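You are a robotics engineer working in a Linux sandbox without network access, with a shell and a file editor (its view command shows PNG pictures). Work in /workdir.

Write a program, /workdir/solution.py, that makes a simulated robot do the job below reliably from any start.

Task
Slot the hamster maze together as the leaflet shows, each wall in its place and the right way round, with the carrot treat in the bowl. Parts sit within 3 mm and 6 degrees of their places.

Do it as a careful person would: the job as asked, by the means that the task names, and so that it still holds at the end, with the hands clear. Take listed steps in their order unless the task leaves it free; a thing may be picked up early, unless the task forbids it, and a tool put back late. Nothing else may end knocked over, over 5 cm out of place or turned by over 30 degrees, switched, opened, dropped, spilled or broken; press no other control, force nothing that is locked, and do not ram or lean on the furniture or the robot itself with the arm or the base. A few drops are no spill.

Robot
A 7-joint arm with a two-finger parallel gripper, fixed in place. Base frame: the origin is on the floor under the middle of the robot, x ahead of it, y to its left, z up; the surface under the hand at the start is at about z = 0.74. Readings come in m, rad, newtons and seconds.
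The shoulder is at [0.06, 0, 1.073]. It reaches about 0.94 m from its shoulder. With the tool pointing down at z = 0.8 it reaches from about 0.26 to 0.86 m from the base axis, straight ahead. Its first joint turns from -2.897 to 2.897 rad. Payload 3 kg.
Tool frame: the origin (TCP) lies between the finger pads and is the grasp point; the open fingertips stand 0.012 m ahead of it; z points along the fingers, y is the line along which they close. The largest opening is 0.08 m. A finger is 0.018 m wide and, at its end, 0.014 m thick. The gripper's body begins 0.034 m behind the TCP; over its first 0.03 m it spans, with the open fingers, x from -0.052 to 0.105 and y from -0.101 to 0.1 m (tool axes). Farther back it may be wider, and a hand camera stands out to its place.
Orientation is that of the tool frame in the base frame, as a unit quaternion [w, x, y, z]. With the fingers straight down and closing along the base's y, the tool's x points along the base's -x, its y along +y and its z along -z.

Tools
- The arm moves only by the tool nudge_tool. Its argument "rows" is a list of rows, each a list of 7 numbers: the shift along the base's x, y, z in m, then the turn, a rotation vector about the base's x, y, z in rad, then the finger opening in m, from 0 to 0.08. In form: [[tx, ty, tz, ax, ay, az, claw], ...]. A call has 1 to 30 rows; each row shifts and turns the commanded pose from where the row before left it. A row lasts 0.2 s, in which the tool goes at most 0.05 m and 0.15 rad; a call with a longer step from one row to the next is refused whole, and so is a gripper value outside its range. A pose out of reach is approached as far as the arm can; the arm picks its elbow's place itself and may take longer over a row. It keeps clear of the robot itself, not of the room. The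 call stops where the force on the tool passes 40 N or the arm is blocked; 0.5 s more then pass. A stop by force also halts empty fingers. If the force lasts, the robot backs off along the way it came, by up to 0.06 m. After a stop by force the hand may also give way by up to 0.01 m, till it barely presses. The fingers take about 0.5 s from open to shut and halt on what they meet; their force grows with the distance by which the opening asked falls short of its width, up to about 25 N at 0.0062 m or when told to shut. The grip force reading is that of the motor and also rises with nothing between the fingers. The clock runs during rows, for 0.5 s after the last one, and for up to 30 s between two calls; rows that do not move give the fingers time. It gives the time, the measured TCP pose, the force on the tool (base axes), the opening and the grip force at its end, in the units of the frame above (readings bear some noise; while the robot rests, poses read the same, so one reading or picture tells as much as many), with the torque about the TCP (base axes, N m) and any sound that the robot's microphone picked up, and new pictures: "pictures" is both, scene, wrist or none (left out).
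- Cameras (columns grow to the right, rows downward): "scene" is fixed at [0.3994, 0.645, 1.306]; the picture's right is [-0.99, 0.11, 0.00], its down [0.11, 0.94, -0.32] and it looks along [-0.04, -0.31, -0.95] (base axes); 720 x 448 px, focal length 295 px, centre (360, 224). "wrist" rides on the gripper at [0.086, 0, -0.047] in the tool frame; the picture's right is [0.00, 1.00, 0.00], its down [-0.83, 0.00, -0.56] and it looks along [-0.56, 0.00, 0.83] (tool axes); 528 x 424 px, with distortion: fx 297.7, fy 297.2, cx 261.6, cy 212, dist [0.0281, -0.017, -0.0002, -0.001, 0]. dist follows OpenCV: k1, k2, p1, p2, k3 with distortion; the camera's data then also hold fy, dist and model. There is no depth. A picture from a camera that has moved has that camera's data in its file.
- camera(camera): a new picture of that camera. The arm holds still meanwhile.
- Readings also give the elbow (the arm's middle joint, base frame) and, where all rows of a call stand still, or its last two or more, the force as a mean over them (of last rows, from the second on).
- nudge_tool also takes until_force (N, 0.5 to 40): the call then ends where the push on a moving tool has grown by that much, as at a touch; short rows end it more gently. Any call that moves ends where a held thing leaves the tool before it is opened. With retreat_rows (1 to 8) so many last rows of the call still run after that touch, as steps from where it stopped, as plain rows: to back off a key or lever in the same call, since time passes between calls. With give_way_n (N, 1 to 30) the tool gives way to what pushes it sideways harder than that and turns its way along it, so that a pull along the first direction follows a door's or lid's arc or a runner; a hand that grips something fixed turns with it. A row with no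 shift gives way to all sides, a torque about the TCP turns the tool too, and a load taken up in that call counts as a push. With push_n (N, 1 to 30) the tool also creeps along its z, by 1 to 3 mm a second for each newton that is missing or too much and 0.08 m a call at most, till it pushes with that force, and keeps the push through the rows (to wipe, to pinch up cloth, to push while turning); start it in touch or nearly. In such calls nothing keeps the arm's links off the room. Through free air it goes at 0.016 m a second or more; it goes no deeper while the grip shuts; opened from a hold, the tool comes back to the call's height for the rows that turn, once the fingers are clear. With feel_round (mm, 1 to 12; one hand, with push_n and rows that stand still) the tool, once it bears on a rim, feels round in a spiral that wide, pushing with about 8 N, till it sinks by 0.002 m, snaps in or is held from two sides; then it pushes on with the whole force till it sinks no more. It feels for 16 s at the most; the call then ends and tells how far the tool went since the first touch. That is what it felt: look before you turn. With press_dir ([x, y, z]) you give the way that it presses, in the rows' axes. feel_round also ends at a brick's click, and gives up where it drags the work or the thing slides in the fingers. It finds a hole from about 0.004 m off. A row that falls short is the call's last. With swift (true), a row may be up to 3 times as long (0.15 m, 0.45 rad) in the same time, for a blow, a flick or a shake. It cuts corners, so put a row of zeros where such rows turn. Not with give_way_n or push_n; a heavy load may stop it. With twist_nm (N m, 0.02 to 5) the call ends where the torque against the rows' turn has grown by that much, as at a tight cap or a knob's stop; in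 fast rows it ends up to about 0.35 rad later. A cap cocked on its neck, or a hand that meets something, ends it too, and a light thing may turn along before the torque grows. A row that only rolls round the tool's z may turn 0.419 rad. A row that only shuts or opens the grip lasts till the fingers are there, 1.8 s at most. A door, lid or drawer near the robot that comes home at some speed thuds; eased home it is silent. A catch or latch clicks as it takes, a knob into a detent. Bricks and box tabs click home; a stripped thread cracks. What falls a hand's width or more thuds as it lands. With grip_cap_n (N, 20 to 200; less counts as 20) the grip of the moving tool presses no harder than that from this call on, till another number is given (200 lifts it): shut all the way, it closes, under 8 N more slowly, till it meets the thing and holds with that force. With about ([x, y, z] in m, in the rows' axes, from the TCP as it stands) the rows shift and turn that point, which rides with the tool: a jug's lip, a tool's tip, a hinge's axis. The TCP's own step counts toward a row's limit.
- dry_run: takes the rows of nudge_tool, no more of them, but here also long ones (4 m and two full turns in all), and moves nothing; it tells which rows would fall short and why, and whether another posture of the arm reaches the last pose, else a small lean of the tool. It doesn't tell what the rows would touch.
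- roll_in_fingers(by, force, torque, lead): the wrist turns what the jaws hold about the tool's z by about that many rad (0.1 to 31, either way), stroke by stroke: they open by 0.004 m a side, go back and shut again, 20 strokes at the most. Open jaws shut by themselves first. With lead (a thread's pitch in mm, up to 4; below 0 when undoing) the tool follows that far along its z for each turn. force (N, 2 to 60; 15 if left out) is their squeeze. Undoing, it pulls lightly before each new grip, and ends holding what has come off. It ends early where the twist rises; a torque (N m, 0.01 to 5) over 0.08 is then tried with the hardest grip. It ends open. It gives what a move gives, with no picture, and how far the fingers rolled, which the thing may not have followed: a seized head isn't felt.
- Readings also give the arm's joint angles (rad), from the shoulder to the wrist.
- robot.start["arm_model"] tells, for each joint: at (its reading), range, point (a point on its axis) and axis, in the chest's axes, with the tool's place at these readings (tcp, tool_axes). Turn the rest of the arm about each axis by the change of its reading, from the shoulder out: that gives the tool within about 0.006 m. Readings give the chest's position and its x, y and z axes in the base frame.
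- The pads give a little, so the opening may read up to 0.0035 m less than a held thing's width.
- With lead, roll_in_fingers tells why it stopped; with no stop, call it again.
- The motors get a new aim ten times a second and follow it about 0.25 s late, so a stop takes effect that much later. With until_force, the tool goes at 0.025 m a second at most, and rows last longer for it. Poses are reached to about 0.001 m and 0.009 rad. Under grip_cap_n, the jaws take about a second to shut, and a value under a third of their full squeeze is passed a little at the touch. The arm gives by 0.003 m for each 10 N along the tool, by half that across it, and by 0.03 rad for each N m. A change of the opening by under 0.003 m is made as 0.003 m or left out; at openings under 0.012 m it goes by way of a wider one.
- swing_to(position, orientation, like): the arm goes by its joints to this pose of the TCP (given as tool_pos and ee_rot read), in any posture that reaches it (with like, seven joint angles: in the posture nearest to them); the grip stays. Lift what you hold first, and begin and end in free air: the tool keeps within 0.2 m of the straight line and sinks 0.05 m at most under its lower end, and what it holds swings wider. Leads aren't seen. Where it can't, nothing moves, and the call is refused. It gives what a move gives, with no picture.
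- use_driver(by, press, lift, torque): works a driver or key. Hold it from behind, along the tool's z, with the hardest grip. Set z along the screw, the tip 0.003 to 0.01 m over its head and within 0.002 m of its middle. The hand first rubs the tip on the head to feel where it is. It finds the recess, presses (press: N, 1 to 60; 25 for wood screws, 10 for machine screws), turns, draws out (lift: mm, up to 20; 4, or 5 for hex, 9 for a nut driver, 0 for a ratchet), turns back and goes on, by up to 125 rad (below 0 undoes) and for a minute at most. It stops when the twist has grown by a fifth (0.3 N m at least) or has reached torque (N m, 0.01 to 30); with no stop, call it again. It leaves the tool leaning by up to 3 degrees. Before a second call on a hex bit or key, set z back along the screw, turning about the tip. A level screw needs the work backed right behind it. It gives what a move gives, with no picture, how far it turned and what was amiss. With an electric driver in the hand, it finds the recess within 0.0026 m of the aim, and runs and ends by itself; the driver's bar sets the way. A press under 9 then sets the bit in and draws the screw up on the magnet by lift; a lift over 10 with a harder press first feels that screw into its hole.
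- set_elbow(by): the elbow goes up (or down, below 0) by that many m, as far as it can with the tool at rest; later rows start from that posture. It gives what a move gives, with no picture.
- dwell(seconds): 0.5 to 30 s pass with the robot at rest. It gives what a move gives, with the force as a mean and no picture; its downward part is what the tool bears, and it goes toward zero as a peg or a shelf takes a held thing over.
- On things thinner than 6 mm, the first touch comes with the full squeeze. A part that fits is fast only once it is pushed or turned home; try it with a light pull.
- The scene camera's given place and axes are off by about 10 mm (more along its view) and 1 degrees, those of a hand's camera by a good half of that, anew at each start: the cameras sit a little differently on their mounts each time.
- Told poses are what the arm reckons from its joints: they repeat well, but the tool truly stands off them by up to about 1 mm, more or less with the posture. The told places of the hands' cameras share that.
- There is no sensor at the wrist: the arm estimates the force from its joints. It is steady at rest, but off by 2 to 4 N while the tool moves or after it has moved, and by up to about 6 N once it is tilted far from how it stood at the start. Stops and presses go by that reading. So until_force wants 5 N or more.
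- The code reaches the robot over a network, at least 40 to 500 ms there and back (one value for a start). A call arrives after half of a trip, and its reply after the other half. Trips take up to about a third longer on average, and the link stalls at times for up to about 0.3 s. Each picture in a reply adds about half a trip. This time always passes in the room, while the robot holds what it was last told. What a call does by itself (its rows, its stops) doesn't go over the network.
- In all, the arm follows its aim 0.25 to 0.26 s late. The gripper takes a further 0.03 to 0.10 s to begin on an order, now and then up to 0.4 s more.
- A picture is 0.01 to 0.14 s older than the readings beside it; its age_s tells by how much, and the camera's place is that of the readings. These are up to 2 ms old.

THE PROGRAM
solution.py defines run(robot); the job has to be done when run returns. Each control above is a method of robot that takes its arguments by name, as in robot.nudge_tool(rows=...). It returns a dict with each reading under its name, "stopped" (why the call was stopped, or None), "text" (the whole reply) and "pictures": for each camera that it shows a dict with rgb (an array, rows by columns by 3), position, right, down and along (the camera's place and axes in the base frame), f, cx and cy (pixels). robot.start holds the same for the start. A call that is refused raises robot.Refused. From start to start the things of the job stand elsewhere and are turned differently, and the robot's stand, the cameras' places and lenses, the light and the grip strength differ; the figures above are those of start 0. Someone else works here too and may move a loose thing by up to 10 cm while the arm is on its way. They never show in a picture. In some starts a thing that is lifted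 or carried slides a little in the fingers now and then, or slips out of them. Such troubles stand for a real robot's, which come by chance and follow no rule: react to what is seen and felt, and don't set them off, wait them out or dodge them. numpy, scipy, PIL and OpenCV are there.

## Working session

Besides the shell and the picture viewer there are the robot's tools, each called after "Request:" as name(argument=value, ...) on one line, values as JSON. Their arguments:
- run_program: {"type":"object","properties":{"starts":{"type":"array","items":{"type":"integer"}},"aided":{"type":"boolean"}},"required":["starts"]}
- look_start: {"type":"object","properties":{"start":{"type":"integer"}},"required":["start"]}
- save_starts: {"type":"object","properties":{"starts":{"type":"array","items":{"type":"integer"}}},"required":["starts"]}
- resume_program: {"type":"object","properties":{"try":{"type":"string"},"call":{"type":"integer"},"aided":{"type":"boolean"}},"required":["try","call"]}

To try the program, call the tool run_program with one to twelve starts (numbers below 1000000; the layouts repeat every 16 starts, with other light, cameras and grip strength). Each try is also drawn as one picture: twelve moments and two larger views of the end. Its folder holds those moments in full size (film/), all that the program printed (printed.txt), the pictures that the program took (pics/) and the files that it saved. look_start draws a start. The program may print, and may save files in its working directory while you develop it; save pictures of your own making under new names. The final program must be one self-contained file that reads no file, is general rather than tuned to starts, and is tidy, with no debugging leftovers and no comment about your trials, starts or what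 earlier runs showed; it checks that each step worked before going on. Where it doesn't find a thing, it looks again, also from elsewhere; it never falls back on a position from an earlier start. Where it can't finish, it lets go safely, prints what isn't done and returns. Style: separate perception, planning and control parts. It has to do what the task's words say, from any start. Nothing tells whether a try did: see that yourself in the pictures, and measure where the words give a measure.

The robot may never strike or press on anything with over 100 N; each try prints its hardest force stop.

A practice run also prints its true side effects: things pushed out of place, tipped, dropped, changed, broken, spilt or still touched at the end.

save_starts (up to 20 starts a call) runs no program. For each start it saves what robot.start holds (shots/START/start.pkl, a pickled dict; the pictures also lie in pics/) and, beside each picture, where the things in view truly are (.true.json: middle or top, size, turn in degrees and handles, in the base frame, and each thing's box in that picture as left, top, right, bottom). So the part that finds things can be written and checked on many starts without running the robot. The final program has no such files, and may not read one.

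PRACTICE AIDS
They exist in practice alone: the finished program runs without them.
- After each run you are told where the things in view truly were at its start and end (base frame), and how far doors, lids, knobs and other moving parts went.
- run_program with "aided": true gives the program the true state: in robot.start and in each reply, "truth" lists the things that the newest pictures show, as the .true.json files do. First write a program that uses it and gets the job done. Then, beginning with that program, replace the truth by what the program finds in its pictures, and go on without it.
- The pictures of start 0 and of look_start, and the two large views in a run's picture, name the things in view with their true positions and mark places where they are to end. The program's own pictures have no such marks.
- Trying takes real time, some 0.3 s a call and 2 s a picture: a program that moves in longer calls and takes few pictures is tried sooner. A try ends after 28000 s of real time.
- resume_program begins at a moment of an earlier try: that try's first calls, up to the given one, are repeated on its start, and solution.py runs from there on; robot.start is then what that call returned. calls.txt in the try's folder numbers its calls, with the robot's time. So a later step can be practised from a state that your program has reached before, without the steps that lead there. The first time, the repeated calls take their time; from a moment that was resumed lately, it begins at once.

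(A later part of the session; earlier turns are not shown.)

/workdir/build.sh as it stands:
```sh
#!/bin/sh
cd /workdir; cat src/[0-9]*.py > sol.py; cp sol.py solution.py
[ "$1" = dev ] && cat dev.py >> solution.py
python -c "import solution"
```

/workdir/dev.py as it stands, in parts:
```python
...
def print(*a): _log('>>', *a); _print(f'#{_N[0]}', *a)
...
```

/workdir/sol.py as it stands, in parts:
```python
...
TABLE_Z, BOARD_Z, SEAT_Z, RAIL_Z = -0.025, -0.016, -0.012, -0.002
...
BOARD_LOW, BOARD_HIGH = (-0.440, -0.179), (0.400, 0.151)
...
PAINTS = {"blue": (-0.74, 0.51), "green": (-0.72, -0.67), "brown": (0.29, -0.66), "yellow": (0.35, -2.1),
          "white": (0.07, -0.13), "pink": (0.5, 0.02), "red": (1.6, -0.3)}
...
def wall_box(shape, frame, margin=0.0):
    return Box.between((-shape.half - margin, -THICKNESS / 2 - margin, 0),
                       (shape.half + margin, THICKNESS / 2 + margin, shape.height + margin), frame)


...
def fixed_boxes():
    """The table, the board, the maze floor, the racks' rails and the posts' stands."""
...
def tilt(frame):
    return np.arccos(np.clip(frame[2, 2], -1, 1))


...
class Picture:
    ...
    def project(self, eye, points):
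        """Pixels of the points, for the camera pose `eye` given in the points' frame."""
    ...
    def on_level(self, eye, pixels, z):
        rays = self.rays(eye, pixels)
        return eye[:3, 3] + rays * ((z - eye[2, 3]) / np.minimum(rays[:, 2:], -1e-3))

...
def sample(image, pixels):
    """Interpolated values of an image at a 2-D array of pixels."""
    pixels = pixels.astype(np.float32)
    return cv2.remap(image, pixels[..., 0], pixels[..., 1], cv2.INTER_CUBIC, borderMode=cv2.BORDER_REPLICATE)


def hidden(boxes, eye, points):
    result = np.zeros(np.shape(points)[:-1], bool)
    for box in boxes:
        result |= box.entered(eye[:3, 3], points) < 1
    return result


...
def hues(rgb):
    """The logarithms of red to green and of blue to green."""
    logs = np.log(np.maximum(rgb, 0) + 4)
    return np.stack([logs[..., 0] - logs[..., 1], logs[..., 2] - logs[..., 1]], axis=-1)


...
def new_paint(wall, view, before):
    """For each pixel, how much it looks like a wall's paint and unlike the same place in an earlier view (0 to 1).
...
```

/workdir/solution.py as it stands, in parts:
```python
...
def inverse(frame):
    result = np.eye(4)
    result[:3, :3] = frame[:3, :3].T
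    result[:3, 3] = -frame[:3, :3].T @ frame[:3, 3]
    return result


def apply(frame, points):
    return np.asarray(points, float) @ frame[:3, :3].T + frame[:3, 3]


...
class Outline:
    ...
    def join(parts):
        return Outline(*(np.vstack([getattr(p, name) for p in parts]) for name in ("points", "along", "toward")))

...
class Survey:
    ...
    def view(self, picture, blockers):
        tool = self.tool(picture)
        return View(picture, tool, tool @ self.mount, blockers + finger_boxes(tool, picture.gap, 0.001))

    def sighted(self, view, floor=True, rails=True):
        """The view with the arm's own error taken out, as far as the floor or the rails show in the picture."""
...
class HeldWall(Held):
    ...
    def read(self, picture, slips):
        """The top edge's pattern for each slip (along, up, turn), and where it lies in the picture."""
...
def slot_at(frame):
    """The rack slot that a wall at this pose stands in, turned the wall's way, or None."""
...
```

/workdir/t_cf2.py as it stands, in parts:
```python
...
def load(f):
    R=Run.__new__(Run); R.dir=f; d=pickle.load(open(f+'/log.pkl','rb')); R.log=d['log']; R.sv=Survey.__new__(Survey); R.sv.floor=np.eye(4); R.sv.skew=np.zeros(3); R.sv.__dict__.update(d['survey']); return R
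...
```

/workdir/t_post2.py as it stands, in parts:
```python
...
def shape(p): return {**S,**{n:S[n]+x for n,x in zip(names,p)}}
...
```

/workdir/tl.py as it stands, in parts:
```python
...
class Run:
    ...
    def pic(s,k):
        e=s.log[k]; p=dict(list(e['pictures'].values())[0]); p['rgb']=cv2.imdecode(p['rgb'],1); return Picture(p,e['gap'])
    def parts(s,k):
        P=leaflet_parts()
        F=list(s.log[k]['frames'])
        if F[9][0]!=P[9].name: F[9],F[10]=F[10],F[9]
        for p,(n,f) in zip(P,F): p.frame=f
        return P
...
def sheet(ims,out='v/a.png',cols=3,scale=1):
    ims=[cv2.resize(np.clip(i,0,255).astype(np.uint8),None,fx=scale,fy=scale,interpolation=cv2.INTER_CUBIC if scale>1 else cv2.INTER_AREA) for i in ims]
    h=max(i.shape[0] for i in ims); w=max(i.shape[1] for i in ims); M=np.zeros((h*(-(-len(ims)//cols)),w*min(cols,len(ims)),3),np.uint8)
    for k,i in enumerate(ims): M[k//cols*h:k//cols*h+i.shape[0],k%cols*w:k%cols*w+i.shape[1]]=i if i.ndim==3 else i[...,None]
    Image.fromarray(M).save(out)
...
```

```bash
cd /workdir && cat t_fw.py; echo ------; cat t_fw4.py; echo -----; cat tl.py; echo ----; cat mont.py; sed -n 60,110p dev.py | cut -c1-260
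```

```text
from t_cf2 import *
import os
def cases():
    out=[]
    for f in sorted(glob.glob('runs/0[2-9]*_start*')):
        if not os.path.exists(f+'/log.pkl') or not os.path.exists(f+'/log.txt'): continue
        L=open(f+'/log.txt').read().split('\n'); ov=None; before=None; i=0; name=''; lost=False
        for i,l in enumerate(L):
            if l.startswith('=='): name=l[3:].split(' (')[0]; lost=False; before=None
            if m:=re.match(r' overview pics (\d+) (\d+)',l):
                ov=int(m.group(1))
                if lost and before is not None and 'wall' in name:
                    nxt=[x for x in L[i+1:i+60] if re.match(r' (search|locate|found|in slot|take|pinch|shove|trestle)|>>',x)]
                    res=[]
                    for x in nxt:
                        res.append(x.strip())
                        if x.startswith((' found','>>')): break
                    out.append((f,name,before,ov,res)); lost=False; before=None
            if l.startswith(' take') and ov is not None: before=ov
            if l.startswith('>>') and 'wall' in l: lost=True
            if l.startswith(' rack'): lost=False
    return out
if __name__=='__main__':
    for f,n,b,o,res in cases(): print(f[5:],n[:-5],b,o,'|',[r[:22] for r in res if r.startswith('locate')][-1:], res[-1][:75] if res else '')
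------
from tl import *
import warnings; warnings.simplefilter('ignore')
from multiprocessing import Pool
def skyline(boxes):
    cell, corner, sky = 0.002, np.array([-0.62, -0.3, 0]), 100.0
    ground = corner + cell * np.stack(np.meshgrid(range(620), range(300), 0, indexing="ij"), axis=-1)[:, :, 0]
    tops = sky * (1 - np.min([box.entered(sky * EZ, ground) for box in boxes], axis=0))
    tops = ndimage.maximum_filter(tops.clip(min=-0.1), 3)
    return lambda points: ndimage.map_coordinates(tops, (points - corner).T[:2] / cell, order=0, mode="nearest").T

def search2(wall, views, before, obstacles, seed=0, W=2000, RING=0):
    shape, random = wall.shape, np.random.default_rng(seed)
    points = grid(np.linspace(-1, 1, 29) * (shape.half + 0.005), [0], np.linspace(-0.005, shape.height + 0.005, 7))
    card = (wall_box(shape, np.eye(4)).distance(points) < 0) & ~wall.in_doorway(points)
    paints, depths = [new_paint(wall, *pair) for pair in zip(views, before)], [view.depths() for view in views]
    body = grid(np.linspace(-1, 1, 31) * shape.half, [0], np.linspace(0, shape.height, 11))
    body = body[~wall.in_doorway(body)]
    inner = (np.abs(body[:,0])<shape.half-.01)&(np.abs(body[:,2]-shape.height/2)<shape.height/2-.01)
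    tops = skyline(obstacles); ways=compass(8)
    def unrest(middles, turns):
        arms = np.einsum("nij,mj->nmi", turns.as_matrix(), body - wall.middle)
        gaps = (middles[:, None] + arms)[..., 2] - tops(middles[:, None] + arms)
        hover = np.maximum(gaps[..., None], arms @ ways.T).min(axis=1).max(axis=1)
        return np.maximum(hover - 0.004, 0), np.mean(gaps[:, inner] < -0.004, axis=1)
    def scores(middles, turns, spread):
        places = middles[:, None] + np.einsum("nij,mj->nmi", turns.as_matrix(), points - wall.middle)
        hover, sunk = unrest(middles, turns)
        total = -(W * hover + 150 * sunk)
        for view, paint, depth in zip(views, paints, depths):
            pixels = np.clip(view.picture.project(view.eye, places) + 0.5, 0, view.picture.size - 1)
            column, row = np.moveaxis(np.int32(pixels), -1, 0)
            seen = np.linalg.norm(places - view.eye[:3, 3], axis=2) < depth[row, column] + 0.004
            sight = middles - view.eye[:3, 3]
            area = np.abs(np.sum(turns.apply(EY) * sight, axis=1)) * 0.16 / np.linalg.norm(sight, axis=1) ** 3
            seen &= np.all((pixels > 0) & (pixels < view.picture.size - 1), axis=-1)
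            total = total + area * np.sum(seen * np.where(card, paint[row, column] - 0.3, -RING * paint[row, column]), axis=1)
        return total
    patches = cv2.GaussianBlur(paints[0] * (depths[0] > 0.2), (0, 0), 6).ravel() ** 4
    pixels = views[0].picture.pixels.reshape(-1, 2)[random.choice(len(patches), 12000, p=patches / patches.sum())]
    middles = views[0].picture.on_level(views[0].eye, pixels, random.uniform(TABLE_Z, 0.08, (len(pixels), 1)))
    turns = Rotation.from_euler("xz", random.uniform(-np.pi, np.pi, (len(pixels), 2)))
    for spread in 0.7 ** np.arange(9):
        s=scores(middles, turns, spread); best = np.argsort(-s)[:int(20 + 280 * spread)]
        middles, turns = middles[np.resize(best, 4000)], turns[np.resize(best, 4000)]
        noise = spread * random.normal(size=(4000, 6)) * (np.arange(4000) >= len(best))[:, None]
        middles, turns = middles + 0.012 * noise[:, :3], turns * Rotation.from_rotvec(noise[:, 3:] * (0.3, 0.08, 0.08))
    return pose(middles[0], turns[0].as_rotvec()) @ pose(-wall.middle), s.max()
def errs(w,f,t):
    d=apply(inverse(t),apply(f,w.middle))-w.middle; n=np.arccos(min(1,abs(f[:3,1]@t[:3,1])))/DEG; a=np.arccos(min(1,abs(f[:3,0]@t[:3,0])))/DEG
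    return f"{np.round(d*1000).astype(int)} n{n:.0f} a{a:.0f}"
def one(c):
    w=c['wall']; r=[search2(w,c['views'],c['before'],c['others']+fixed_boxes(),0,W,RING) for W,RING in ((0,0),(2000,0),(2000,.4))]
    return f"{c['name']:26s} "+' | '.join(f"{errs(w,b,c['truth']):22s} {s:.0f}" for b,s in r)
if __name__=='__main__':
    C=[c for c in pickle.load(open('fw.pkl','rb')) if c['fallen'] and c['truth'] is not None]
    print('\n'.join(Pool(4).map(one,C)))
    ims=[]
    for c in C:
        if '196' in c['name'] or '203' in c['name']: ims+=[new_paint(c['wall'],*p)*255 for p in zip(c['views'],c['before'])]
    sheet(ims,cols=4,scale=.6)
-----
import pickle,json,glob,time,sys,numpy as np
from sol import *
from PIL import Image
np.set_printoptions(precision=2,suppress=True,linewidth=170)
LAY={0:(-127,-614,-45),1:(-127,-714,-45),2:(-127,-564,-90),3:(-177,-664,-45),4:(-277,-664,-45),5:(-227,-664,-45),6:(-227,-664,-45),7:(-177,-664,-45),8:(-227,-664,-45),9:(-127,-614,-45),10:(-177,-614,-45),11:(-127,-614,-45),12:(-127,-664,-45),13:(-77,-614,-90),14:(-227,-614,-45),15:(-127,-614,-45)}
def trueboard(i):
    x,y,a=LAY[i%16]; return pose((0,0,.765),a*DEG*EZ)@pose((-x*MM,-y*MM,0))
def err(T,ref=np.eye(4)):
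    d,r=difference(inverse(ref)@T,np.eye(4)); return np.r_[d*1000,r/DEG]
class Run:
    def __init__(s,name):
        s.dir=glob.glob(f'/workdir/runs/{name}*')[0]; d=pickle.load(open(s.dir+'/log.pkl','rb')); s.log=d['log']
        s.sv=Survey.__new__(Survey); s.sv.floor=np.eye(4); s.sv.skew=np.zeros(3); s.sv.__dict__.update(d['survey']); s.start=int(s.dir.split('start')[-1].split('_')[0])
    def pic(s,k):
        e=s.log[k]; p=dict(list(e['pictures'].values())[0]); p['rgb']=cv2.imdecode(p['rgb'],1); return Picture(p,e['gap'])
    def parts(s,k):
        P=leaflet_parts()
        F=list(s.log[k]['frames'])
        if F[9][0]!=P[9].name: F[9],F[10]=F[10],F[9]
        for p,(n,f) in zip(P,F): p.frame=f
        return P
    def view(s,k,but=None):
        P=s.parts(k)
        if k>4: s.sv.board=s.log[k].get('board',s.sv.board); s.sv.floor=s.log[k]['floor']
        return s.sv.view(s.pic(k),[b for i,p in enumerate(P) if p.frame is not None and i!=but for b in p.boxes(p.frame)])
    def truth(s,k,name):
        return [dict(t,c=apply(inverse(s.sv.board),t['centre'])*1000) for t in s.log[k]['truth'] or [] if name in t['name']]
def sheet(ims,out='v/a.png',cols=3,scale=1):
    ims=[cv2.resize(np.clip(i,0,255).astype(np.uint8),None,fx=scale,fy=scale,interpolation=cv2.INTER_CUBIC if scale>1 else cv2.INTER_AREA) for i in ims]
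    h=max(i.shape[0] for i in ims); w=max(i.shape[1] for i in ims); M=np.zeros((h*(-(-len(ims)//cols)),w*min(cols,len(ims)),3),np.uint8)
    for k,i in enumerate(ims): M[k//cols*h:k//cols*h+i.shape[0],k%cols*w:k%cols*w+i.shape[1]]=i if i.ndim==3 else i[...,None]
    Image.fromarray(M).save(out)
def dots(view,pts,im=None,col=(255,0,255),scale=1):
    im=cv2.resize(view.picture.rgb,None,fx=scale,fy=scale,interpolation=cv2.INTER_CUBIC) if im is None else im
    for x,y in (view.picture.project(view.eye,pts)+.5)*scale-.5:
        if 0<=x<im.shape[1]-1 and 0<=y<im.shape[0]-1: im[int(round(y)),int(round(x))]=col
    return im
----
import sys
from PIL import Image
def mont(files, out, cols=3, scale=1.0):
    ims=[Image.open(f).convert('RGB') for f in files]
    ims=[i.resize((int(i.width*scale),int(i.height*scale)),Image.LANCZOS) for i in ims]
    w=max(i.width for i in ims);h=max(i.height for i in ims)
    rows=(len(ims)+cols-1)//cols
    M=Image.new('RGB',(w*cols,h*rows))
    for k,i in enumerate(ims): M.paste(i,((k%cols)*w,(k//cols)*h))
    M.save(out)
if __name__=='__main__':
    mont(sys.argv[4:],sys.argv[1],int(sys.argv[2]),float(sys.argv[3]))
_wrap(Job, 'find', lambda self, r, part: _log(f" found pic{len(_LOG)-1} {_p(part)}", _truth(part)))
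_wrap(globals(), 'confirm', lambda part, r, *a: _log(f" confirm pic{len(_LOG)-1} {part.name} {r[1]:.2f} {_p(part, r[0])}", _truth(part)))
for _f in ('locate_bowl', 'locate_carrot', 'locate_post'):
    _wrap(globals(), _f, lambda part, r, *a: _log(f" locate pic{len(_LOG)-1} {r[1]:.2f} {_p(part, r[0])}"))
_wrap(globals(), 'carrot_in_bowl', lambda part, r, *a: _log(f" carrot in bowl pic{len(_LOG)-1} {r}", _truth(part)))
_wrap(Job, 'find_maze_floor', lambda self, r: _log('board', _r(self.survey.board), 'quality', round(self.survey.quality, 2), 'mount', _r(self.survey.mount, MOUNT), 'skew', np.round(self.survey.skew / DEG, 2).tolist()))
_wrap(Job, 'read_rack', lambda self, r, shape: _log('rack', [(w.colour, np.round(w.frame[:2, 3] * 1000, 1).tolist(), round(np.arctan2(w.frame[1,0], w.frame[0,0]) / DEG)) for w in self.walls(shape)]))
def _init(self, r, robot):
    _JOB[0] = self
    if _RESUME:
        st = _pickle.loads(_b64.b64decode(_RESUME)); _N[0] = st['call']
        self.survey = Survey.__new__(Survey); self.survey.skew = np.zeros(3); self.survey.__dict__.update(st['survey']); self.arm.skew = self.survey.skew; self.set_board(self.survey.board)
        for p, (f, rest, d) in zip(self.parts, st['frames']):
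            p.frame, p.rest = f, rest
            if d: self.done.append(p)
        self.prepare = lambda: None
        if st.get('before'):
            k = next(k for k, p in enumerate(self.parts) if p not in self.done); w = self.parts[k]; w.rest = st['before']['frames'][k][0]
            pics = [Picture({**l['pictures']['wrist'], 'rgb': cv2.imdecode(l['pictures']['wrist']['rgb'], 1)}, l['gap']) for l in st['before']['logs']]
            self.before = {w.shape: [self.survey.view(p, self.others(w)) for p in pics]}
_wrap(Job, '__init__', _init)
_wrap(Survey, 'slid_to', lambda self, r, views, last, o: r is last or _log(' ' + o.__name__[:5], 'moved', _r(r)))
_wrap(globals(), 'place_in_slot', lambda views, r, *a: _log(f" in slot pic{len(_LOG)-1} {r[0][:3,3]*1000} {r[1]:.2f}"))
_wrap(Job, 'rises', lambda self, r, goal: _log('  rises', r * 1000))
_wrap(Job, 'press_home', lambda self, r, wall: _log(' pressed', _p(wall)))
_wrap(Job, 'rack', before=lambda self: _log(' rack'))
_run = run
def run(robot):
    t0 = _time.time()
    try: _run(_Robot(robot))
    except Exception: print(_tb.format_exc()[-700:])
    finally:
        sv = _JOB[0].survey
        _pickle.dump(dict(start={k: _JOB[0].start[k] for k in ('arm_model', 'chest position')}, log=_LOG, state=_STATE, survey=sv and dict(board=sv.board, mount=sv.mount, skew=sv.skew, edge_bias=sv.edge_bias)), open('log.pkl', 'wb'))
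        open('log.txt', 'w').write('\n'.join(_TXT) + '\n')
        _print('calls', np.diff(_SUM + [_N[0]]).tolist(), 'pics', len(_LOG), 'real', round(_time.time() - t0))
_wrap(Job, 'rake', lambda self, r, part, plan: _log(' raked', _p(part)), before=lambda self, part, plan: _log(' rake', _p(part)))
_wrap(globals(), 'search_wall', lambda w, r, *a: _log(f' search pic{len(_LOG)-1} {_p(w, r)}'))
_wrap(globals(), 'locate_wall', lambda w, r, *a: _log(f' locate pic{len(_LOG)-1} {r[1]:.2f} {_p(w, r[0])}'))
_wrap(Job, 'pinch', before=lambda self, wall, tool, o, hold: _log(' pinch', _p(wall), _truth(wall), f"hold{hold[:3,3]*1000} roll {np.arccos(-tool[2,2])/DEG:.0f}"))
_wrap(Job, 'lay_on_trestle', before=lambda self, wall, t, h, w, p: _log(' trestle', _r(t), f"hold{h[:3,3]*1000} width {w*1000:.0f} tilt {np.arccos(min(1,abs(h[1,2])))/DEG:.0f} to {_p(wall, p)}"))
_wrap(globals(), 'way_up', lambda t, r, *a: r.any() and _log(' aside', r * 1000))
_wrap(Job, 'shove', before=lambda self, wall, a, end: _log(' shove', _p(wall), 'to', _p(wall, end), 'tool', _r(a[0])))
_wrap(Job, 'right', before=lambda self, wall, a, way: _log(' right', _p(wall), 'tool', _r(a[0]), 'to', a[-1][:3, 3] * 1000))
```

```bash
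cd /workdir && sed -n 1,215p src/30_see.py
```

```text
# ----------------------------------------------------------------------------------------------
# Perception
# ----------------------------------------------------------------------------------------------

class Picture:
    """A picture with its lens, the told pose of its camera (base frame) and the finger opening at the time."""

    def __init__(self, data, gap):
        self.rgb = np.asarray(data["rgb"], np.float32)
        self.size = np.array(self.rgb.shape[1::-1])
        self.focal = np.array([data["f"], data.get("fy", data["f"])], float)
        self.centre = np.array([data["cx"], data["cy"]], float)
        self.dist = np.array(data.get("dist", np.zeros(5)), float)
        axes = Rotation.from_matrix(np.array([data["right"], data["down"], data["along"]]).T)
        self.told = pose(data["position"], axes.as_rotvec())
        self.gap = gap

    @property
    def pixels(self):
        return np.stack(np.meshgrid(*map(np.arange, self.size)), axis=-1)

    @property
    def wood(self):
        """The image in which bare wood stands out."""
        return self.rgb[..., :2].mean(axis=2)

    def project(self, eye, points):
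        """Pixels of the points, for the camera pose `eye` given in the points' frame."""
        local = apply(inverse(eye), points)
        depth = np.maximum(local[..., 2], 1e-4)
        x, y = local[..., 0] / depth, local[..., 1] / depth
        r2 = np.minimum(x * x + y * y, 2.0)
        k1, k2, p1, p2, k3 = self.dist
        gain = 1 + r2 * (k1 + r2 * (k2 + r2 * k3))
        flat = np.stack([x * gain + 2 * p1 * x * y + p2 * (r2 + 2 * x * x),
                         y * gain + 2 * p2 * x * y + p1 * (r2 + 2 * y * y)], axis=-1)
        return np.where(x[..., None] ** 2 + y[..., None] ** 2 < 9, flat * self.focal + self.centre, -1e4)

    def rays(self, eye, pixels):
        flat = (np.asarray(pixels, float).reshape(-1, 1, 2) - self.centre) / self.focal
        flat = cv2.undistortPoints(flat, np.eye(3), self.dist).reshape(-1, 2)
        return unit(np.c_[flat, np.ones(len(flat))]) @ eye[:3, :3].T

    def on_level(self, eye, pixels, z):
        rays = self.rays(eye, pixels)
        return eye[:3, 3] + rays * ((z - eye[2, 3]) / np.minimum(rays[:, 2:], -1e-3))

    def contains(self, pixels, border=0):
        return np.all((pixels >= border) & (pixels <= self.size - 1 - border), axis=-1)


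def tool_pose(reply):
    w, x, y, z = reply["ee_rot"]
    return pose(reply["tool_pos"], Rotation.from_quat([x, y, z, w]).as_rotvec())


def sample(image, pixels):
    """Interpolated values of an image at a 2-D array of pixels."""
    pixels = pixels.astype(np.float32)
    return cv2.remap(image, pixels[..., 0], pixels[..., 1], cv2.INTER_CUBIC, borderMode=cv2.BORDER_REPLICATE)


def hidden(boxes, eye, points):
    result = np.zeros(np.shape(points)[:-1], bool)
    for box in boxes:
        result |= box.entered(eye[:3, 3], points) < 1
    return result


def distance_from(boxes, points):
    return np.min([box.distance(points) for box in boxes], axis=0)


@dataclass
class Outline:
    """Points on edges, each with the edge's direction and the way toward its stronger side."""
    points: np.ndarray
    along: np.ndarray
    toward: np.ndarray

    @staticmethod
    def line(start, end, toward, count):
        start, end = np.asarray(start, float), np.asarray(end, float)
        points = start + np.outer((np.arange(count) + 0.5) / count, end - start)
        return Outline(points, np.tile(unit(end - start), (count, 1)), np.tile(toward, (count, 1)))

    @staticmethod
    def circle(centre, radius, count, outward=1):
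        radial = compass(count)
        return Outline(np.asarray(centre) + radius * radial, np.cross(EZ, radial), outward * radial)

    @staticmethod
    def join(parts):
        return Outline(*(np.vstack([getattr(p, name) for p in parts]) for name in ("points", "along", "toward")))

    def only(self, keep):
        return Outline(self.points[keep], self.along[keep], self.toward[keep])

    def moved(self, frame):
        return Outline(apply(frame, self.points), self.along @ frame[:3, :3].T, self.toward @ frame[:3, :3].T)

    def normals(self, picture, eye):
        """The directions across the edges in a picture, toward their stronger side."""
        pixels = picture.project(eye, self.points)
        along, toward = (picture.project(eye, self.points + 1e-4 * way) - pixels for way in (self.along, self.toward))
        normals = unit(along)[:, ::-1] * (1, -1)
        return normals * np.where(np.sum(normals * toward, axis=1) < 0, -1, 1)[:, None]


class Edges:
    """Where the edges of an outline are found in a picture, within `reach` pixels of where they are expected."""

    STEP = 0.5

    def __init__(self, picture, image, eye, outline, reach, contrast):
        outline = outline.only(picture.contains(picture.project(eye, outline.points), 4))
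        self.picture, self.sought = picture, len(outline.points)
        self.points, self.pixels, self.normals = np.zeros((0, 3)), np.zeros((0, 2)), np.zeros((0, 2))
        if not self.sought:
            return
        pixels, normals = picture.project(eye, outline.points), outline.normals(picture, eye)
        along = normals[:, ::-1] * (1, -1)
        offsets = np.arange(-reach - 2, reach + 2.01, self.STEP)
        line = pixels[:, None] + offsets[:, None] * normals[:, None]
        profile = np.mean([sample(image, line + k * along[:, None]) for k in (-1, 0, 1)], axis=0)
        slope = ndimage.gaussian_filter1d(profile, 1.2, axis=1, order=1, mode="nearest") / self.STEP
        if slope.ndim == 3:
            slope = np.linalg.norm(slope, axis=2)
        peak = 3 + np.argmax((slope * np.exp(-0.35 * (offsets / reach) ** 2))[:, 3:-3], axis=1)
        before, top, after = (slope[np.arange(len(peak)), peak + k] for k in (-1, 0, 1))
        found = (top > contrast) & (top >= before) & (top >= after)
        offset = offsets[peak] + self.STEP * 0.5 * (after - before) / np.maximum(2 * top - before - after, 1e-9)
        self.points, self.normals = outline.points[found], normals[found]
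        self.pixels = (pixels + offset[:, None] * normals)[found]

    def misses(self, eye):
        """How many pixels the outline lies off the found edges, for a camera pose in the outline's frame."""
        return np.sum((self.picture.project(eye, self.points) - self.pixels) * self.normals, axis=1)

    def share(self, eye, within=1.0):
        return np.sum(np.abs(self.misses(eye)) < within) / max(self.sought, 1)


def robust_fit(misses, start, spread, scale):
    """The parameters that fit the misses (pixels) best, against outliers; each is expected within `spread` of 0."""
    spread = np.asarray(spread, float)

    def residuals(scaled):
        miss = misses(scaled * spread)
        return np.r_[np.sign(miss) * np.sqrt(np.log1p((miss / scale) ** 2)), scaled]

    return least_squares(residuals, np.asarray(start) / spread, method="lm", max_nfev=25 * len(spread)).x * spread


def floor_outline(eye):
    """The edges of the maze floor that stand out against something darker from this camera pose."""
    parts = []
    (hx, hy), (gx, gy) = FLOOR_HALF, GROOVE_HALF
    for side in (-1, 1):
        if side * eye[0, 3] < hx:
            parts.append(Outline.line((side * hx, -hy, 0), (side * hx, hy, 0), -side * EX, 40))
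        if side * eye[1, 3] < hy:
            parts.append(Outline.line((-hx, side * hy, 0), (hx, side * hy, 0), -side * EY, 30))
        for y in GROOVE_Y:
            parts.append(Outline.line((-gx, y + side * gy, 0), (gx, y + side * gy, 0), side * EY, 24))
            parts.append(Outline.line((side * gx, y - gy / 4, 0), (side * gx, y + gy / 4, 0), side * EX, 2))
    parts += [Outline.circle((*hole, 0), POST_HOLE_RADIUS, 10) for hole in POST_HOLES.values()]
    parts.append(Outline.circle((*BOWL_SEAT, 0), BOWL_SEAT_RADIUS, 24))
    return Outline.join(parts)


def rail_outline():
    """The edges of the rails' top faces."""
    parts = []
    for shape, frames in RACKS.items():
        for frame in frames:
            half, z, (along, across) = shape.rail_half, RAIL_Z - BOARD_Z, frame[:3, :2].T
            for side in (-1, 1):
                for y, inward in zip(side * np.array(RAIL_SIDES), (side, -side)):
                    parts.append(Outline.line(*apply(frame, [(-half, y, z), (half, y, z)]), inward * across, 8))
                for end in (-1, 1):
                    corners = apply(frame, [(end * half, side * y, z) for y in RAIL_SIDES])
                    parts.append(Outline.line(*corners, -end * along, 1))
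    return Outline.join(parts)


def board_outline(eye):
    """The rails, and the edges of the board that stand out against the table from this camera pose."""
    (left, near), (right, far) = BOARD_LOW, BOARD_HIGH
    corners = np.array([(left, near), (right, near), (right, far), (left, far)])
    corners, parts = np.c_[corners, np.full(4, BOARD_Z)], [rail_outline()]
    for start, end in zip(corners, np.roll(corners, -1, axis=0)):
        outward = np.cross(unit(end - start), EZ)
        if (start - eye[:3, 3]) @ outward > 0:
            parts.append(Outline.line(start, end, outward, 60))
    return Outline.join(parts)


def pad_outline(gap):
    """The dark finger pads as the wrist camera sees them: where each joins its finger, and where it ends."""
    lines = []
    for side in (-1, 1):
        back, (inner, outer) = side * (gap / 2 + PAD_THICKNESS), side * (gap / 2 + np.array([0.001, 0.008]))
        lines += [Outline.line((FINGER_HALF, back, -0.006), (FINGER_HALF, back, 0.006), side * EY, 16),
                  Outline.line((FINGER_HALF, inner, PAD_END), (FINGER_HALF, outer, PAD_END), EZ, 8)]
    return Outline.join(lines)


def wood_edges(picture, eye, outline, blockers, reach):
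    outline = outline.only(~hidden(blockers, eye, outline.points))
    return Edges(picture, picture.wood, eye, outline, reach, 5.0)


def find_board(pictures, tool):
    """A rough pose of the board in the base frame, from its pattern of bare wood and grey-green mat."""
```

```bash
cd /workdir && cat t_fw2.py | cut -c1-250; cat > t_x.py <<'E'
from tl import *
ims=[]
for n,ks in (('059_start2',(142,143,144)),('059_start4',(145,146,149)),('059_start11',(47,50,51)),('059_start12',(42,43,44))):
    R=Run(n+'/../'+n) if 0 else Run.__new__(Run); R.dir='/workdir/runs/'+n; d=pickle.load(open(R.dir+'/log.pkl','rb')); R.log=d['log']
    ims+=[R.pic(k).rgb for k in ks]
    print(n,[t for t in R.log[ks[-1]]['truth'] if 'brown' in t['name']][:1])
sheet(ims,cols=3,scale=.8)
E
python t_x.py
```

```text
from t_fw import *
import warnings; warnings.simplefilter('ignore')
ROLL=38
def build():
    C=[]
    for f,n,b,o,res in cases():
        if '036_start28' in f and b>22: continue
        if '203' in f and b>75: continue
        if not res or res[-1].startswith('take'): continue
        R=load(f); i=[k for k,(nm,fr) in enumerate(R.log[o]['frames']) if fr is None and nm==n]
        if not i: continue
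        i=i[0]; 
        if 'floor' not in R.log[o]: continue
        wall=R.parts(o)[i]; wall.rest=R.log[b+1]['frames'][i][1]
        if wall.rest is None: wall.rest=R.log[b+2]['frames'][i][1]
        if wall.rest is None: wall.rest=R.log[b+3]['frames'][i][1]
        before=[R.view(k,i) for k in (b,b+1)]; views=[R.sv.sighted(R.view(k,i)) for k in (o,o+1)]
        fallen=any(r.startswith('locate') for r in res) or '203' in f
        close=[]; truth=None
        if fallen:
            k=int(re.findall(r'pic(\d+)',[r for r in res if r.startswith(('locate','found'))][-1])[0])
            close=[R.sv.sighted(R.view(j,i)) for j in range(o+2,k+1)] if '203' not in f else []
            truth=R.log[k+1]['frames'][i][1] if k+1<len(R.log) else None
        if '196' in f: truth=pose((.206,.019,.024),90*DEG*EZ)@pose(rotvec=ROLL*DEG*EX)@pose(-wall.middle)
        if '203' in f: truth=pose((.406,.016,-.011),90*DEG*EZ)@pose(rotvec=100*DEG*EX)@pose(-wall.middle)
        others=[bx for j,p in enumerate(R.parts(o)) if j!=i and p.frame is not None for bx in p.boxes(p.frame)]
        C.append(dict(name=f[5:8]+'_'+f.split('start')[1]+' '+n[:-5]+f' {o}',wall=wall,before=before,views=views,fallen=fallen,close=close,truth=truth,others=others))
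    return C
if __name__=='__main__':
    C=build(); pickle.dump(C,open('fw.pkl','wb')); print(len(C))
059_start2 [{'name': 'brown long wall', 'centre': [0.665, -0.127, 0.794], 'size': [0.266, 0.004, 0.082], 'yaw': -90.0, 'tilt': 0, 'foot_top_z': [0.753, 0.835]}]
059_start4 [{'name': 'brown long wall', 'centre': [0.738, 0.345, 0.794], 'size': [0.266, 0.004, 0.082], 'yaw': -45.0, 'tilt': 1, 'foot_top_z': [0.753, 0.835]}]
059_start11 [{'name': 'brown long wall', 'centre': [0.375, 0.619, 0.799], 'size': [0.266, 0.004, 0.082], 'yaw': -45.0, 'tilt': 32, 'foot_top_z': [0.763, 0.834]}]
059_start12 [{'name': 'brown long wall', 'centre': [0.398, 0.619, 0.765], 'size': [0.266, 0.004, 0.082], 'yaw': -45.0, 'tilt': 90, 'foot_top_z': [0.763, 0.767]}]
```

View /workdir/v/a.png

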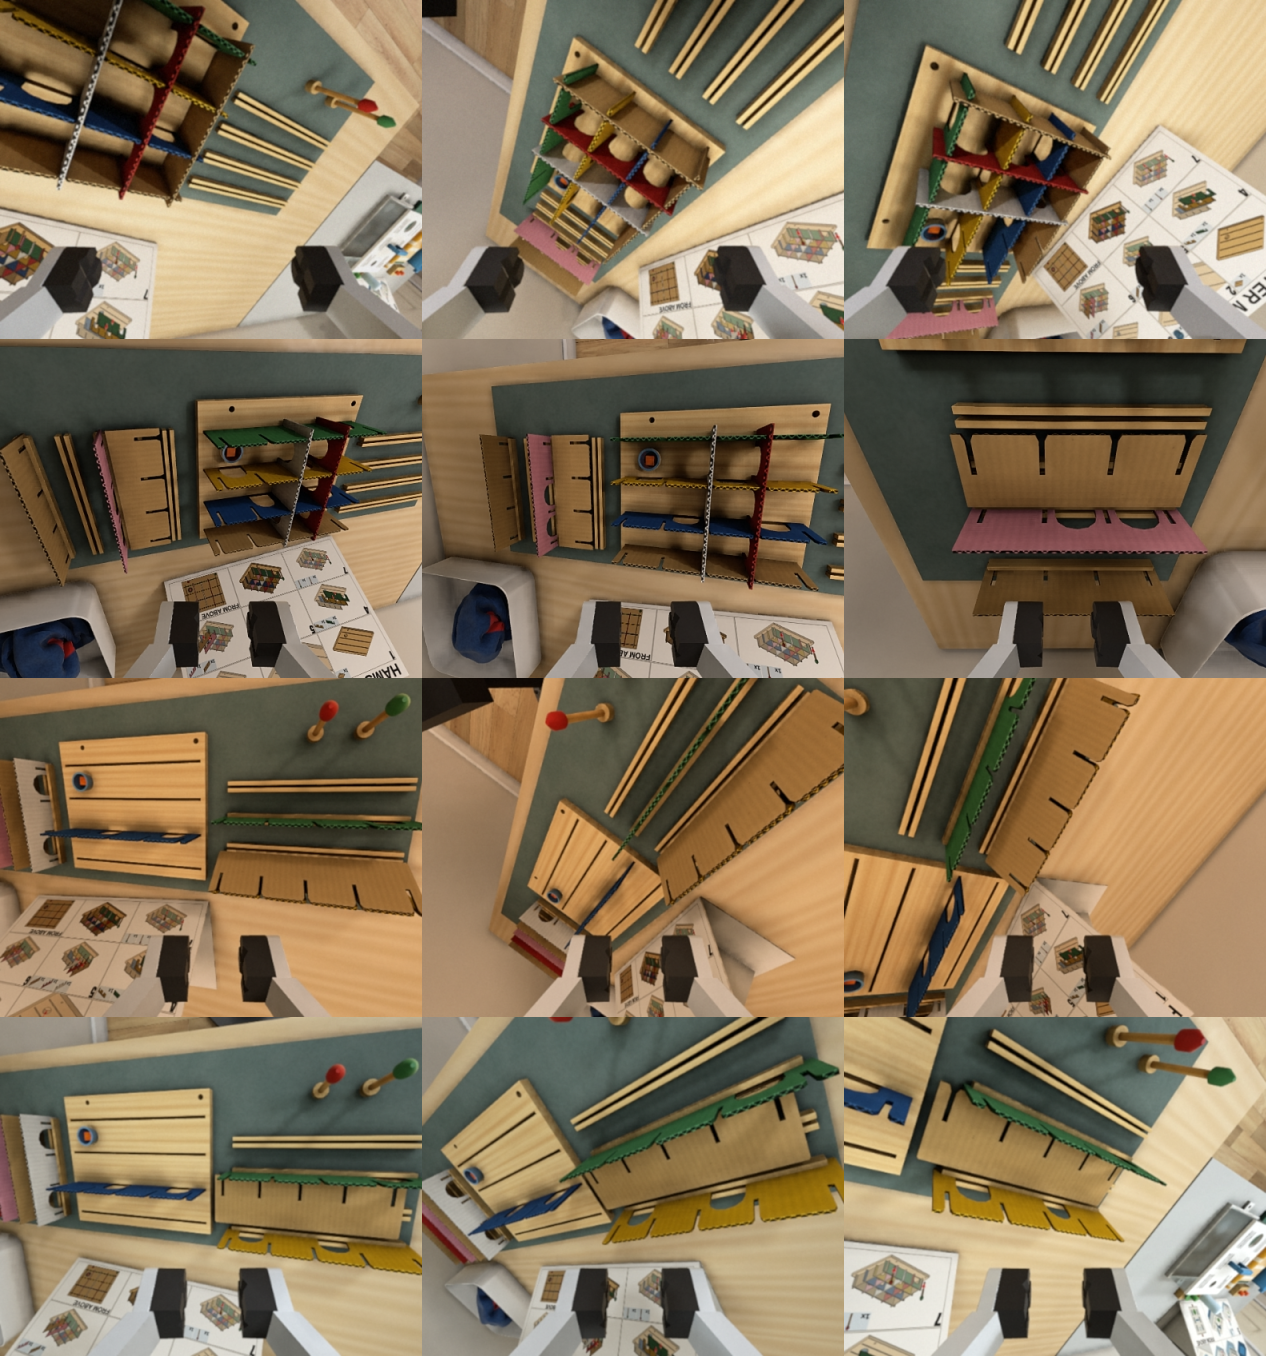

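```bash
cd /workdir && grep -n "class View" -A48 src/30_see.py; grep -n "def sighted" -A22 src/30_see.py; cat t_cf2.py | head -12
```

```text
363:class View:
364-    """A wrist picture with the poses of tool and camera in the board frame, and what may block the sight."""
365-    picture: Picture
366-    tool: np.ndarray
367-    eye: np.ndarray
368-    blockers: list
369-
370-    def shows(self, points):
371-        return (self.picture.contains(self.picture.project(self.eye, points), 2)
372-                & ~hidden(self.blockers, self.eye, points))
373-
374-    def depths(self):
375-        """For each pixel, how far off the nearest known thing is."""
376-        here = self.eye[:3, 3]
377-        ahead = here + self.picture.rays(self.eye, self.picture.pixels)
378-        depths = np.min([box.entered(here, ahead) for box in self.blockers + fixed_boxes()], axis=0)
379-        return depths.reshape(self.picture.size[::-1])
380-
381-    def colours(self, points):
382-        return sample(self.picture.rgb, self.picture.project(self.eye, points).reshape(1, -1, 2))[0]
383-
384-    def edges(self, image, frame, outline, reach, contrast):
385-        """Finds the visible edges of an outline that is given in `frame`."""
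386-        outline = outline.only(~hidden(self.blockers, self.eye, apply(frame, outline.points)))
387-        return Edges(self.picture, image, inverse(frame) @ self.eye, outline, reach, contrast)
388-
389-
319:    def sighted(self, view, floor=True, rails=True):
320-        """The view with the arm's own error taken out, as far as the floor or the rails show in the picture."""
321-        def corrected(p):
322-            return shifted(turned(view.tool, p[3:6]), p[:3])
323-
324-        fit = np.zeros(7)
325-        blockers = [Box(box.frame, box.half + 0.002) for box in view.blockers]
326-        outline = Outline.join([floor_outline(view.eye).moved(self.floor)] * floor + [rail_outline()] * rails)
327-        for reach in (4, 2):
328-            edges = wood_edges(view.picture, corrected(fit) @ self.mount, outline, blockers, reach)
329-            fit = robust_fit(lambda p: edges.misses(corrected(p) @ self.mount) - self.edge_bias - p[6],
330-                             fit, ARM_ERROR + [0.2], 0.5)
331-        return View(view.picture, corrected(fit), corrected(fit) @ self.mount, view.blockers)
332-
333-    def slid_to(self, views, last, outline_for):
334-        """Where the board or the floor lies now. Tiny moves are put down to the arm's own error."""
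335-        def frame_of(p):
336-            return last @ pose((p[0], p[1], 0), p[2] * EZ)
337-
338-        def misses(p):
339-            back = inverse(frame_of(p))
340-            return np.concatenate([e.misses(back @ view.eye) - self.edge_bias for e, view in zip(edges, views)])
341-
from tl import *
import re
def load(f):
    R=Run.__new__(Run); R.dir=f; d=pickle.load(open(f+'/log.pkl','rb')); R.log=d['log']; R.sv=Survey.__new__(Survey); R.sv.floor=np.eye(4); R.sv.skew=np.zeros(3); R.sv.__dict__.update(d['survey']); return R
if __name__=='__main__':
  for f in sorted(glob.glob('runs/021_start*')):
    txt=open(f+'/log.txt').read(); ms=list(re.finditer(r'confirm pic(\d+) (red|green) post (\S+) c\[(.*?)\]',txt))
    if not ms: continue
    R=load(f)
    for m in ms:
        k=int(m.group(1)); i=11 if m.group(2)=='red' else 12; part=R.parts(k)[i]
        views=[R.sv.sighted(R.view(j,i)) for j in (k-1,k)]; cues=cues_of(part,views); frame=part.home
```

```bash
cd /workdir && cat > t_fc.py <<'E'
# cases of lost walls from aided harness runs -> fc.pkl
from t_cf2 import *
import warnings; warnings.simplefilter('ignore')
def cases(f):
    L=open(f+'/log.txt').read().split('\n'); out=[]; ov=before=None; lost=False; name=''
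    for i,l in enumerate(L):
        if l.startswith('=='): name=l[3:].split(' (')[0]; lost=False; before=None
        if m:=re.match(r' overview pics (\d+) (\d+)',l):
            ov=int(m.group(1))
            if lost and before is not None:
                last=ov+1
                for x in L[i+1:]:
                    if m:=re.match(r' (locate|found) pic(\d+)',x): last=int(m.group(2))
                    if x.startswith((' found','>>',' overview')): break
                out.append((name,before,ov,last)); lost=False
        if l.startswith(' take') and ov is not None: before=ov
        if l.startswith('>>') and 'LET GO' in l: lost=True
    return out
if __name__=='__main__':
    C=[]
    for f in sorted(sum((glob.glob(f'runs/{r}_start*') for r in sys.argv[1:]),[])):
        R=None
        for n,b,o,last in cases(f):
            R=R or load(f); P=R.parts(o)
            if f<'runs/056':
                for p,(_,fr) in zip(P,R.log[o]['frames']): pass
            i=[k for k,p in enumerate(P) if p.frame is None and p.name==n][0]; wall=P[i]
            wall.rest=[x for x in (R.parts(b+k)[i].frame for k in (1,2,3)) if x is not None][0]
            if slot_at(wall.rest) is None: print('?',f,n); continue
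            before=[R.view(k,i) for k in (b,b+1)]; views=[R.sv.sighted(R.view(k,i)) for k in range(o,last+1)]
            others=[p for k,p in enumerate(P) if k!=i and p.frame is not None]
            T=[dict(t,c=apply(inverse(R.sv.board),t['centre'])) for k in range(o,last+1) for t in R.log[k]['truth'] if t['name']==n]
            T=[t for t in T if all(np.linalg.norm(t['c']-apply(p.frame,p.middle))>.004 for p in others)]
            t=T[-1]; flat=np.degrees(np.arcsin(min(1,(np.diff(t['foot_top_z'])[0]-.002)/wall.shape.height)))
            C.append(dict(name=f[5:8]+'_'+f.split('start')[1]+' '+n[:-5],wall=wall,before=before,views=views[:2],close=views[2:],c=t['c'],tilt=t['tilt'],home=np.linalg.norm((t['c']-apply(wall.rest,wall.middle))@wall.rest[:3,1:3])<.003))
    pickle.dump(C,open('fc.pkl','wb')); print(len(C),sum(c['home'] for c in C))
    print('; '.join(f"{c['name']} {len(c['close'])} t{c['tilt']}" for c in C if not c['home']))
E
./build.sh dev; cp old/solution_plain_052.py solution.py; time python t_fc.py 055 059; ls -la fc.pkl
```

```text
81 20
055_0 green long 4 t5; 055_0 white cross 2 t48; 055_0 red cross 4 t15; 055_1 blue long 2 t4; 055_10 white cross 2 t40; 055_11 brown cross 2 t90; 055_11 brown cross 4 t40; 055_12 brown long 2 t38; 055_13 green long 2 t90; 055_13 yellow long 2 t105; 055_13 white cross 4 t21; 055_13 red cross 2 t40; 055_13 brown cross 4 t0; 055_13 brown cross 2 t90; 055_13 pink cross 2 t90; 055_14 brown long 2 t38; 055_14 red cross 2 t40; 055_2 brown long 2 t33; 055_2 yellow long 2 t90; 055_2 brown cross 2 t15; 055_3 brown cross 4 t0; 055_3 brown cross 4 t40; 055_4 blue long 2 t19; 055_4 brown long 2 t38; 055_4 green long 2 t90; 055_4 brown cross 2 t32; 055_5 blue long 2 t9; 055_5 brown long 2 t6; 055_5 brown cross 2 t90; 055_9 blue long 2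 t108; 055_9 brown long 2 t38; 055_9 green long 4 t5; 055_9 yellow long 2 t105; 059_0 blue long 2 t22; 059_0 brown long 2 t37; 059_0 green long 0 t0; 059_0 brown cross 2 t90; 059_1 brown long 2 t111; 059_10 brown long 2 t38; 059_10 brown cross 0 t34; 059_11 brown long 4 t32; 059_12 brown long 4 t90; 059_13 brown long 2 t33; 059_13 green long 2 t90; 059_13 brown cross 2 t90; 059_14 blue long 2 t64; 059_14 brown long 4 t90; 059_2 blue long 2 t57; 059_2 green long 2 t90; 059_2 brown cross 2 t90; 059_4 brown long 2 t37; 059_4 green long 2 t90; 059_4 red cross 2 t38; 059_4 brown cross 0 t90; 059_5 blue long 4 t1; 059_5 brown long 2 t110; 059_7 brown long 2 t36; 059_7 white cross 2 t49; 059_9 brown long 2 t37; 059_9 red cross 2 t40; 059_9 brown cross 2 t90
-rw-r--r-- 1 agent agent 1259908798 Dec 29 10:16 fc.pkl
real	0m16.996s
user	0m13.418s
sys	0m3.338s
```

```bash
cd /workdir && free -g | head -2; cat > t_fd.py <<'E'
from tl import *
import warnings; warnings.simplefilter('ignore')
from multiprocessing import Pool
C=pickle.load(open('fc.pkl','rb'))
def get(n): return [c for c in C if n in c['name']]
def bare_mat(view):
    ground = view.picture.on_level(view.eye, view.picture.pixels, BOARD_Z + 1e-4).reshape(view.picture.rgb.shape)
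    within = np.all((ground[..., :2] > BOARD_LOW) & (ground[..., :2] < BOARD_HIGH), axis=-1)
    return ndimage.binary_erosion(within & ~hidden(view.blockers + fixed_boxes()[2:], view.eye, ground), iterations=2)
def hue(wall,now):
    paint = np.array(PAINTS[wall.colour])
    misfit = np.min([np.linalg.norm(hues(now) - gloss * paint, axis=2) for gloss in (0.55, 0.8, 1.1)], axis=0)
    return np.exp(-(misfit / (0.2 + 0.15 * np.linalg.norm(paint))) ** 4)
if __name__=='__main__':
    ims=[]
    for c in get('059_10 brown cross')+get('059_4 brown cross')+get('059_11 brown l')+get('059_12 brown l')+get('055_10 white'):
        v,b=c['views'][1],c['before'][1]; w=c['wall']; now=cv2.GaussianBlur(v.picture.rgb,(0,0),1.2)
        ims+=[v.picture.rgb,new_paint(w,v,b)*255,np.dstack([hue(w,now)*255,hue(w,now)*bare_mat(v)*255,bare_mat(v)*120])]
    sheet(ims,cols=3,scale=.62)
E
python t_fd.py
```

```text
               total        used        free      shared  buff/cache   available
Mem:               3           0           2           0           1           3
```

View /workdir/v/a.png

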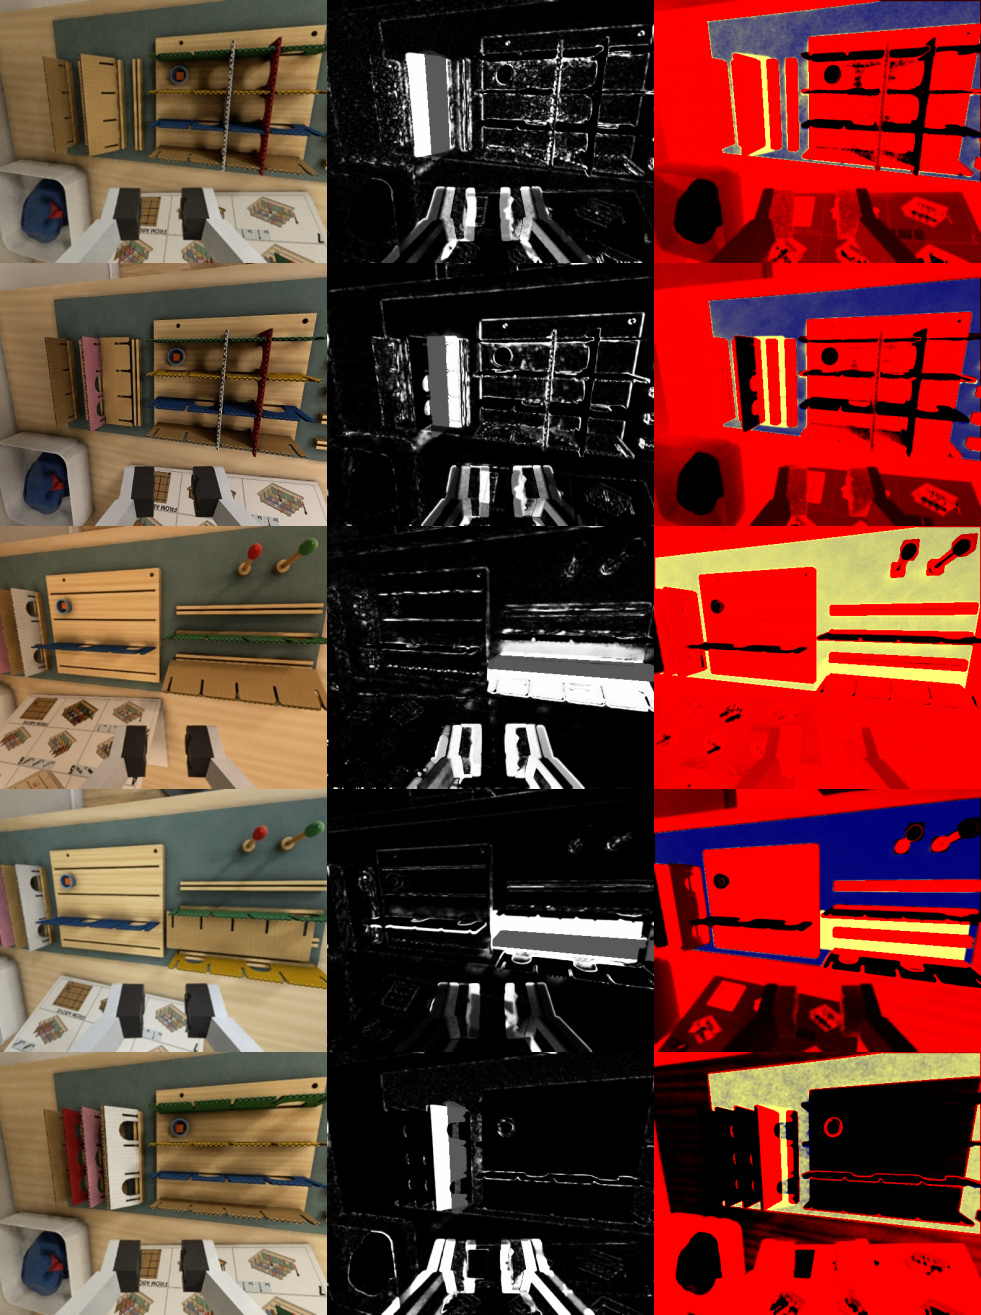

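```bash
cd /workdir && cat > t_x.py <<'E'
from tl import *
C=pickle.load(open('fc.pkl','rb'))
for c in C:
    for v in c['views']+c['before']+c['close']: v.picture.rgb=v.picture.rgb.astype(np.uint8)
pickle.dump(C,open('fc.pkl','wb'))
E
python t_x.py; cat > t_fd.py <<'E'
from tl import *
import warnings,copy; warnings.simplefilter('ignore')
from multiprocessing import Pool
C=pickle.load(open('fc.pkl','rb'))
def get(n): return [k for k,c in enumerate(C) if n in c['name']]
def case(k):
    c=copy.deepcopy(C[k])
    for v in c['views']+c['before']+c['close']: v.picture.rgb=v.picture.rgb.astype(np.float32)
    return c
def errs(c,f):
    t=np.degrees(tilt(f)); return np.linalg.norm(apply(f,c['wall'].middle)-c['c'])*1000, min(abs(t-c['tilt']),abs(180-t-c['tilt']))
E
cat > t_fe.py <<'E'
from t_fd import *
def paint2(wall, view, before=None):
    now = cv2.GaussianBlur(view.picture.rgb, (0, 0), 1.2)
    ground = view.picture.on_level(view.eye, view.picture.pixels, BOARD_Z + 1e-4).reshape(now.shape)
    within = np.all((ground[..., :2] > BOARD_LOW) & (ground[..., :2] < BOARD_HIGH), axis=-1)
    mat = ndimage.binary_erosion(within & ~hidden(view.blockers + fixed_boxes(), view.eye, ground), iterations=2)
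    logs = np.log(now + 10)
    if before is None:
        change, unknown = np.zeros_like(now), np.ones_like(mat)
    else:
        level = view.picture.on_level(view.eye, view.picture.pixels, 0.0).reshape(now.shape)
        then = sample(cv2.GaussianBlur(before.picture.rgb, (0, 0), 1.2), before.picture.project(before.eye, level))
        change = logs - np.log(np.maximum(then, 0) + 10)
        change -= np.median(change, axis=(0, 1))
        unknown = hidden([wall_box(wall.shape, wall.rest, 0.004)], view.eye, ground)
    change = np.tanh((np.linalg.norm(change - 0.7 * change.mean(axis=2, keepdims=True), axis=2) / 0.08) ** 2)
    off = logs - np.median(logs[mat], axis=0)
    off = np.tanh((np.linalg.norm(off - 0.85 * off.mean(axis=2, keepdims=True), axis=2) / 0.16) ** 4)
    change[unknown] = 0.35 if wall.colour in ("brown", "white") else 1
    change[mat] = off[mat]
    paint = np.array(PAINTS[wall.colour])
    misfit = np.min([np.linalg.norm(hues(now) - gloss * paint, axis=2) for gloss in (0.55, 0.8, 1.1)], axis=0)
    return change * np.exp(-(misfit / (0.2 + 0.15 * np.linalg.norm(paint))) ** 4)
if __name__=='__main__':
    ims=[]
    for k in get('059_10 brown cross')+get('059_11 brown l')+get('059_12 brown l')+get('055_10 white')+get('055_13 green'):
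        c=case(k); w=c['wall']
        ims+=[paint2(w,v,b)*255 for v,b in zip(c['views'],c['before'])]+[paint2(w,v)*255 for v in (c['close'] or c['views'])[:2]]
    sheet(ims,cols=4,scale=.5)
E
python t_fe.py
```

```text
(no output)
```

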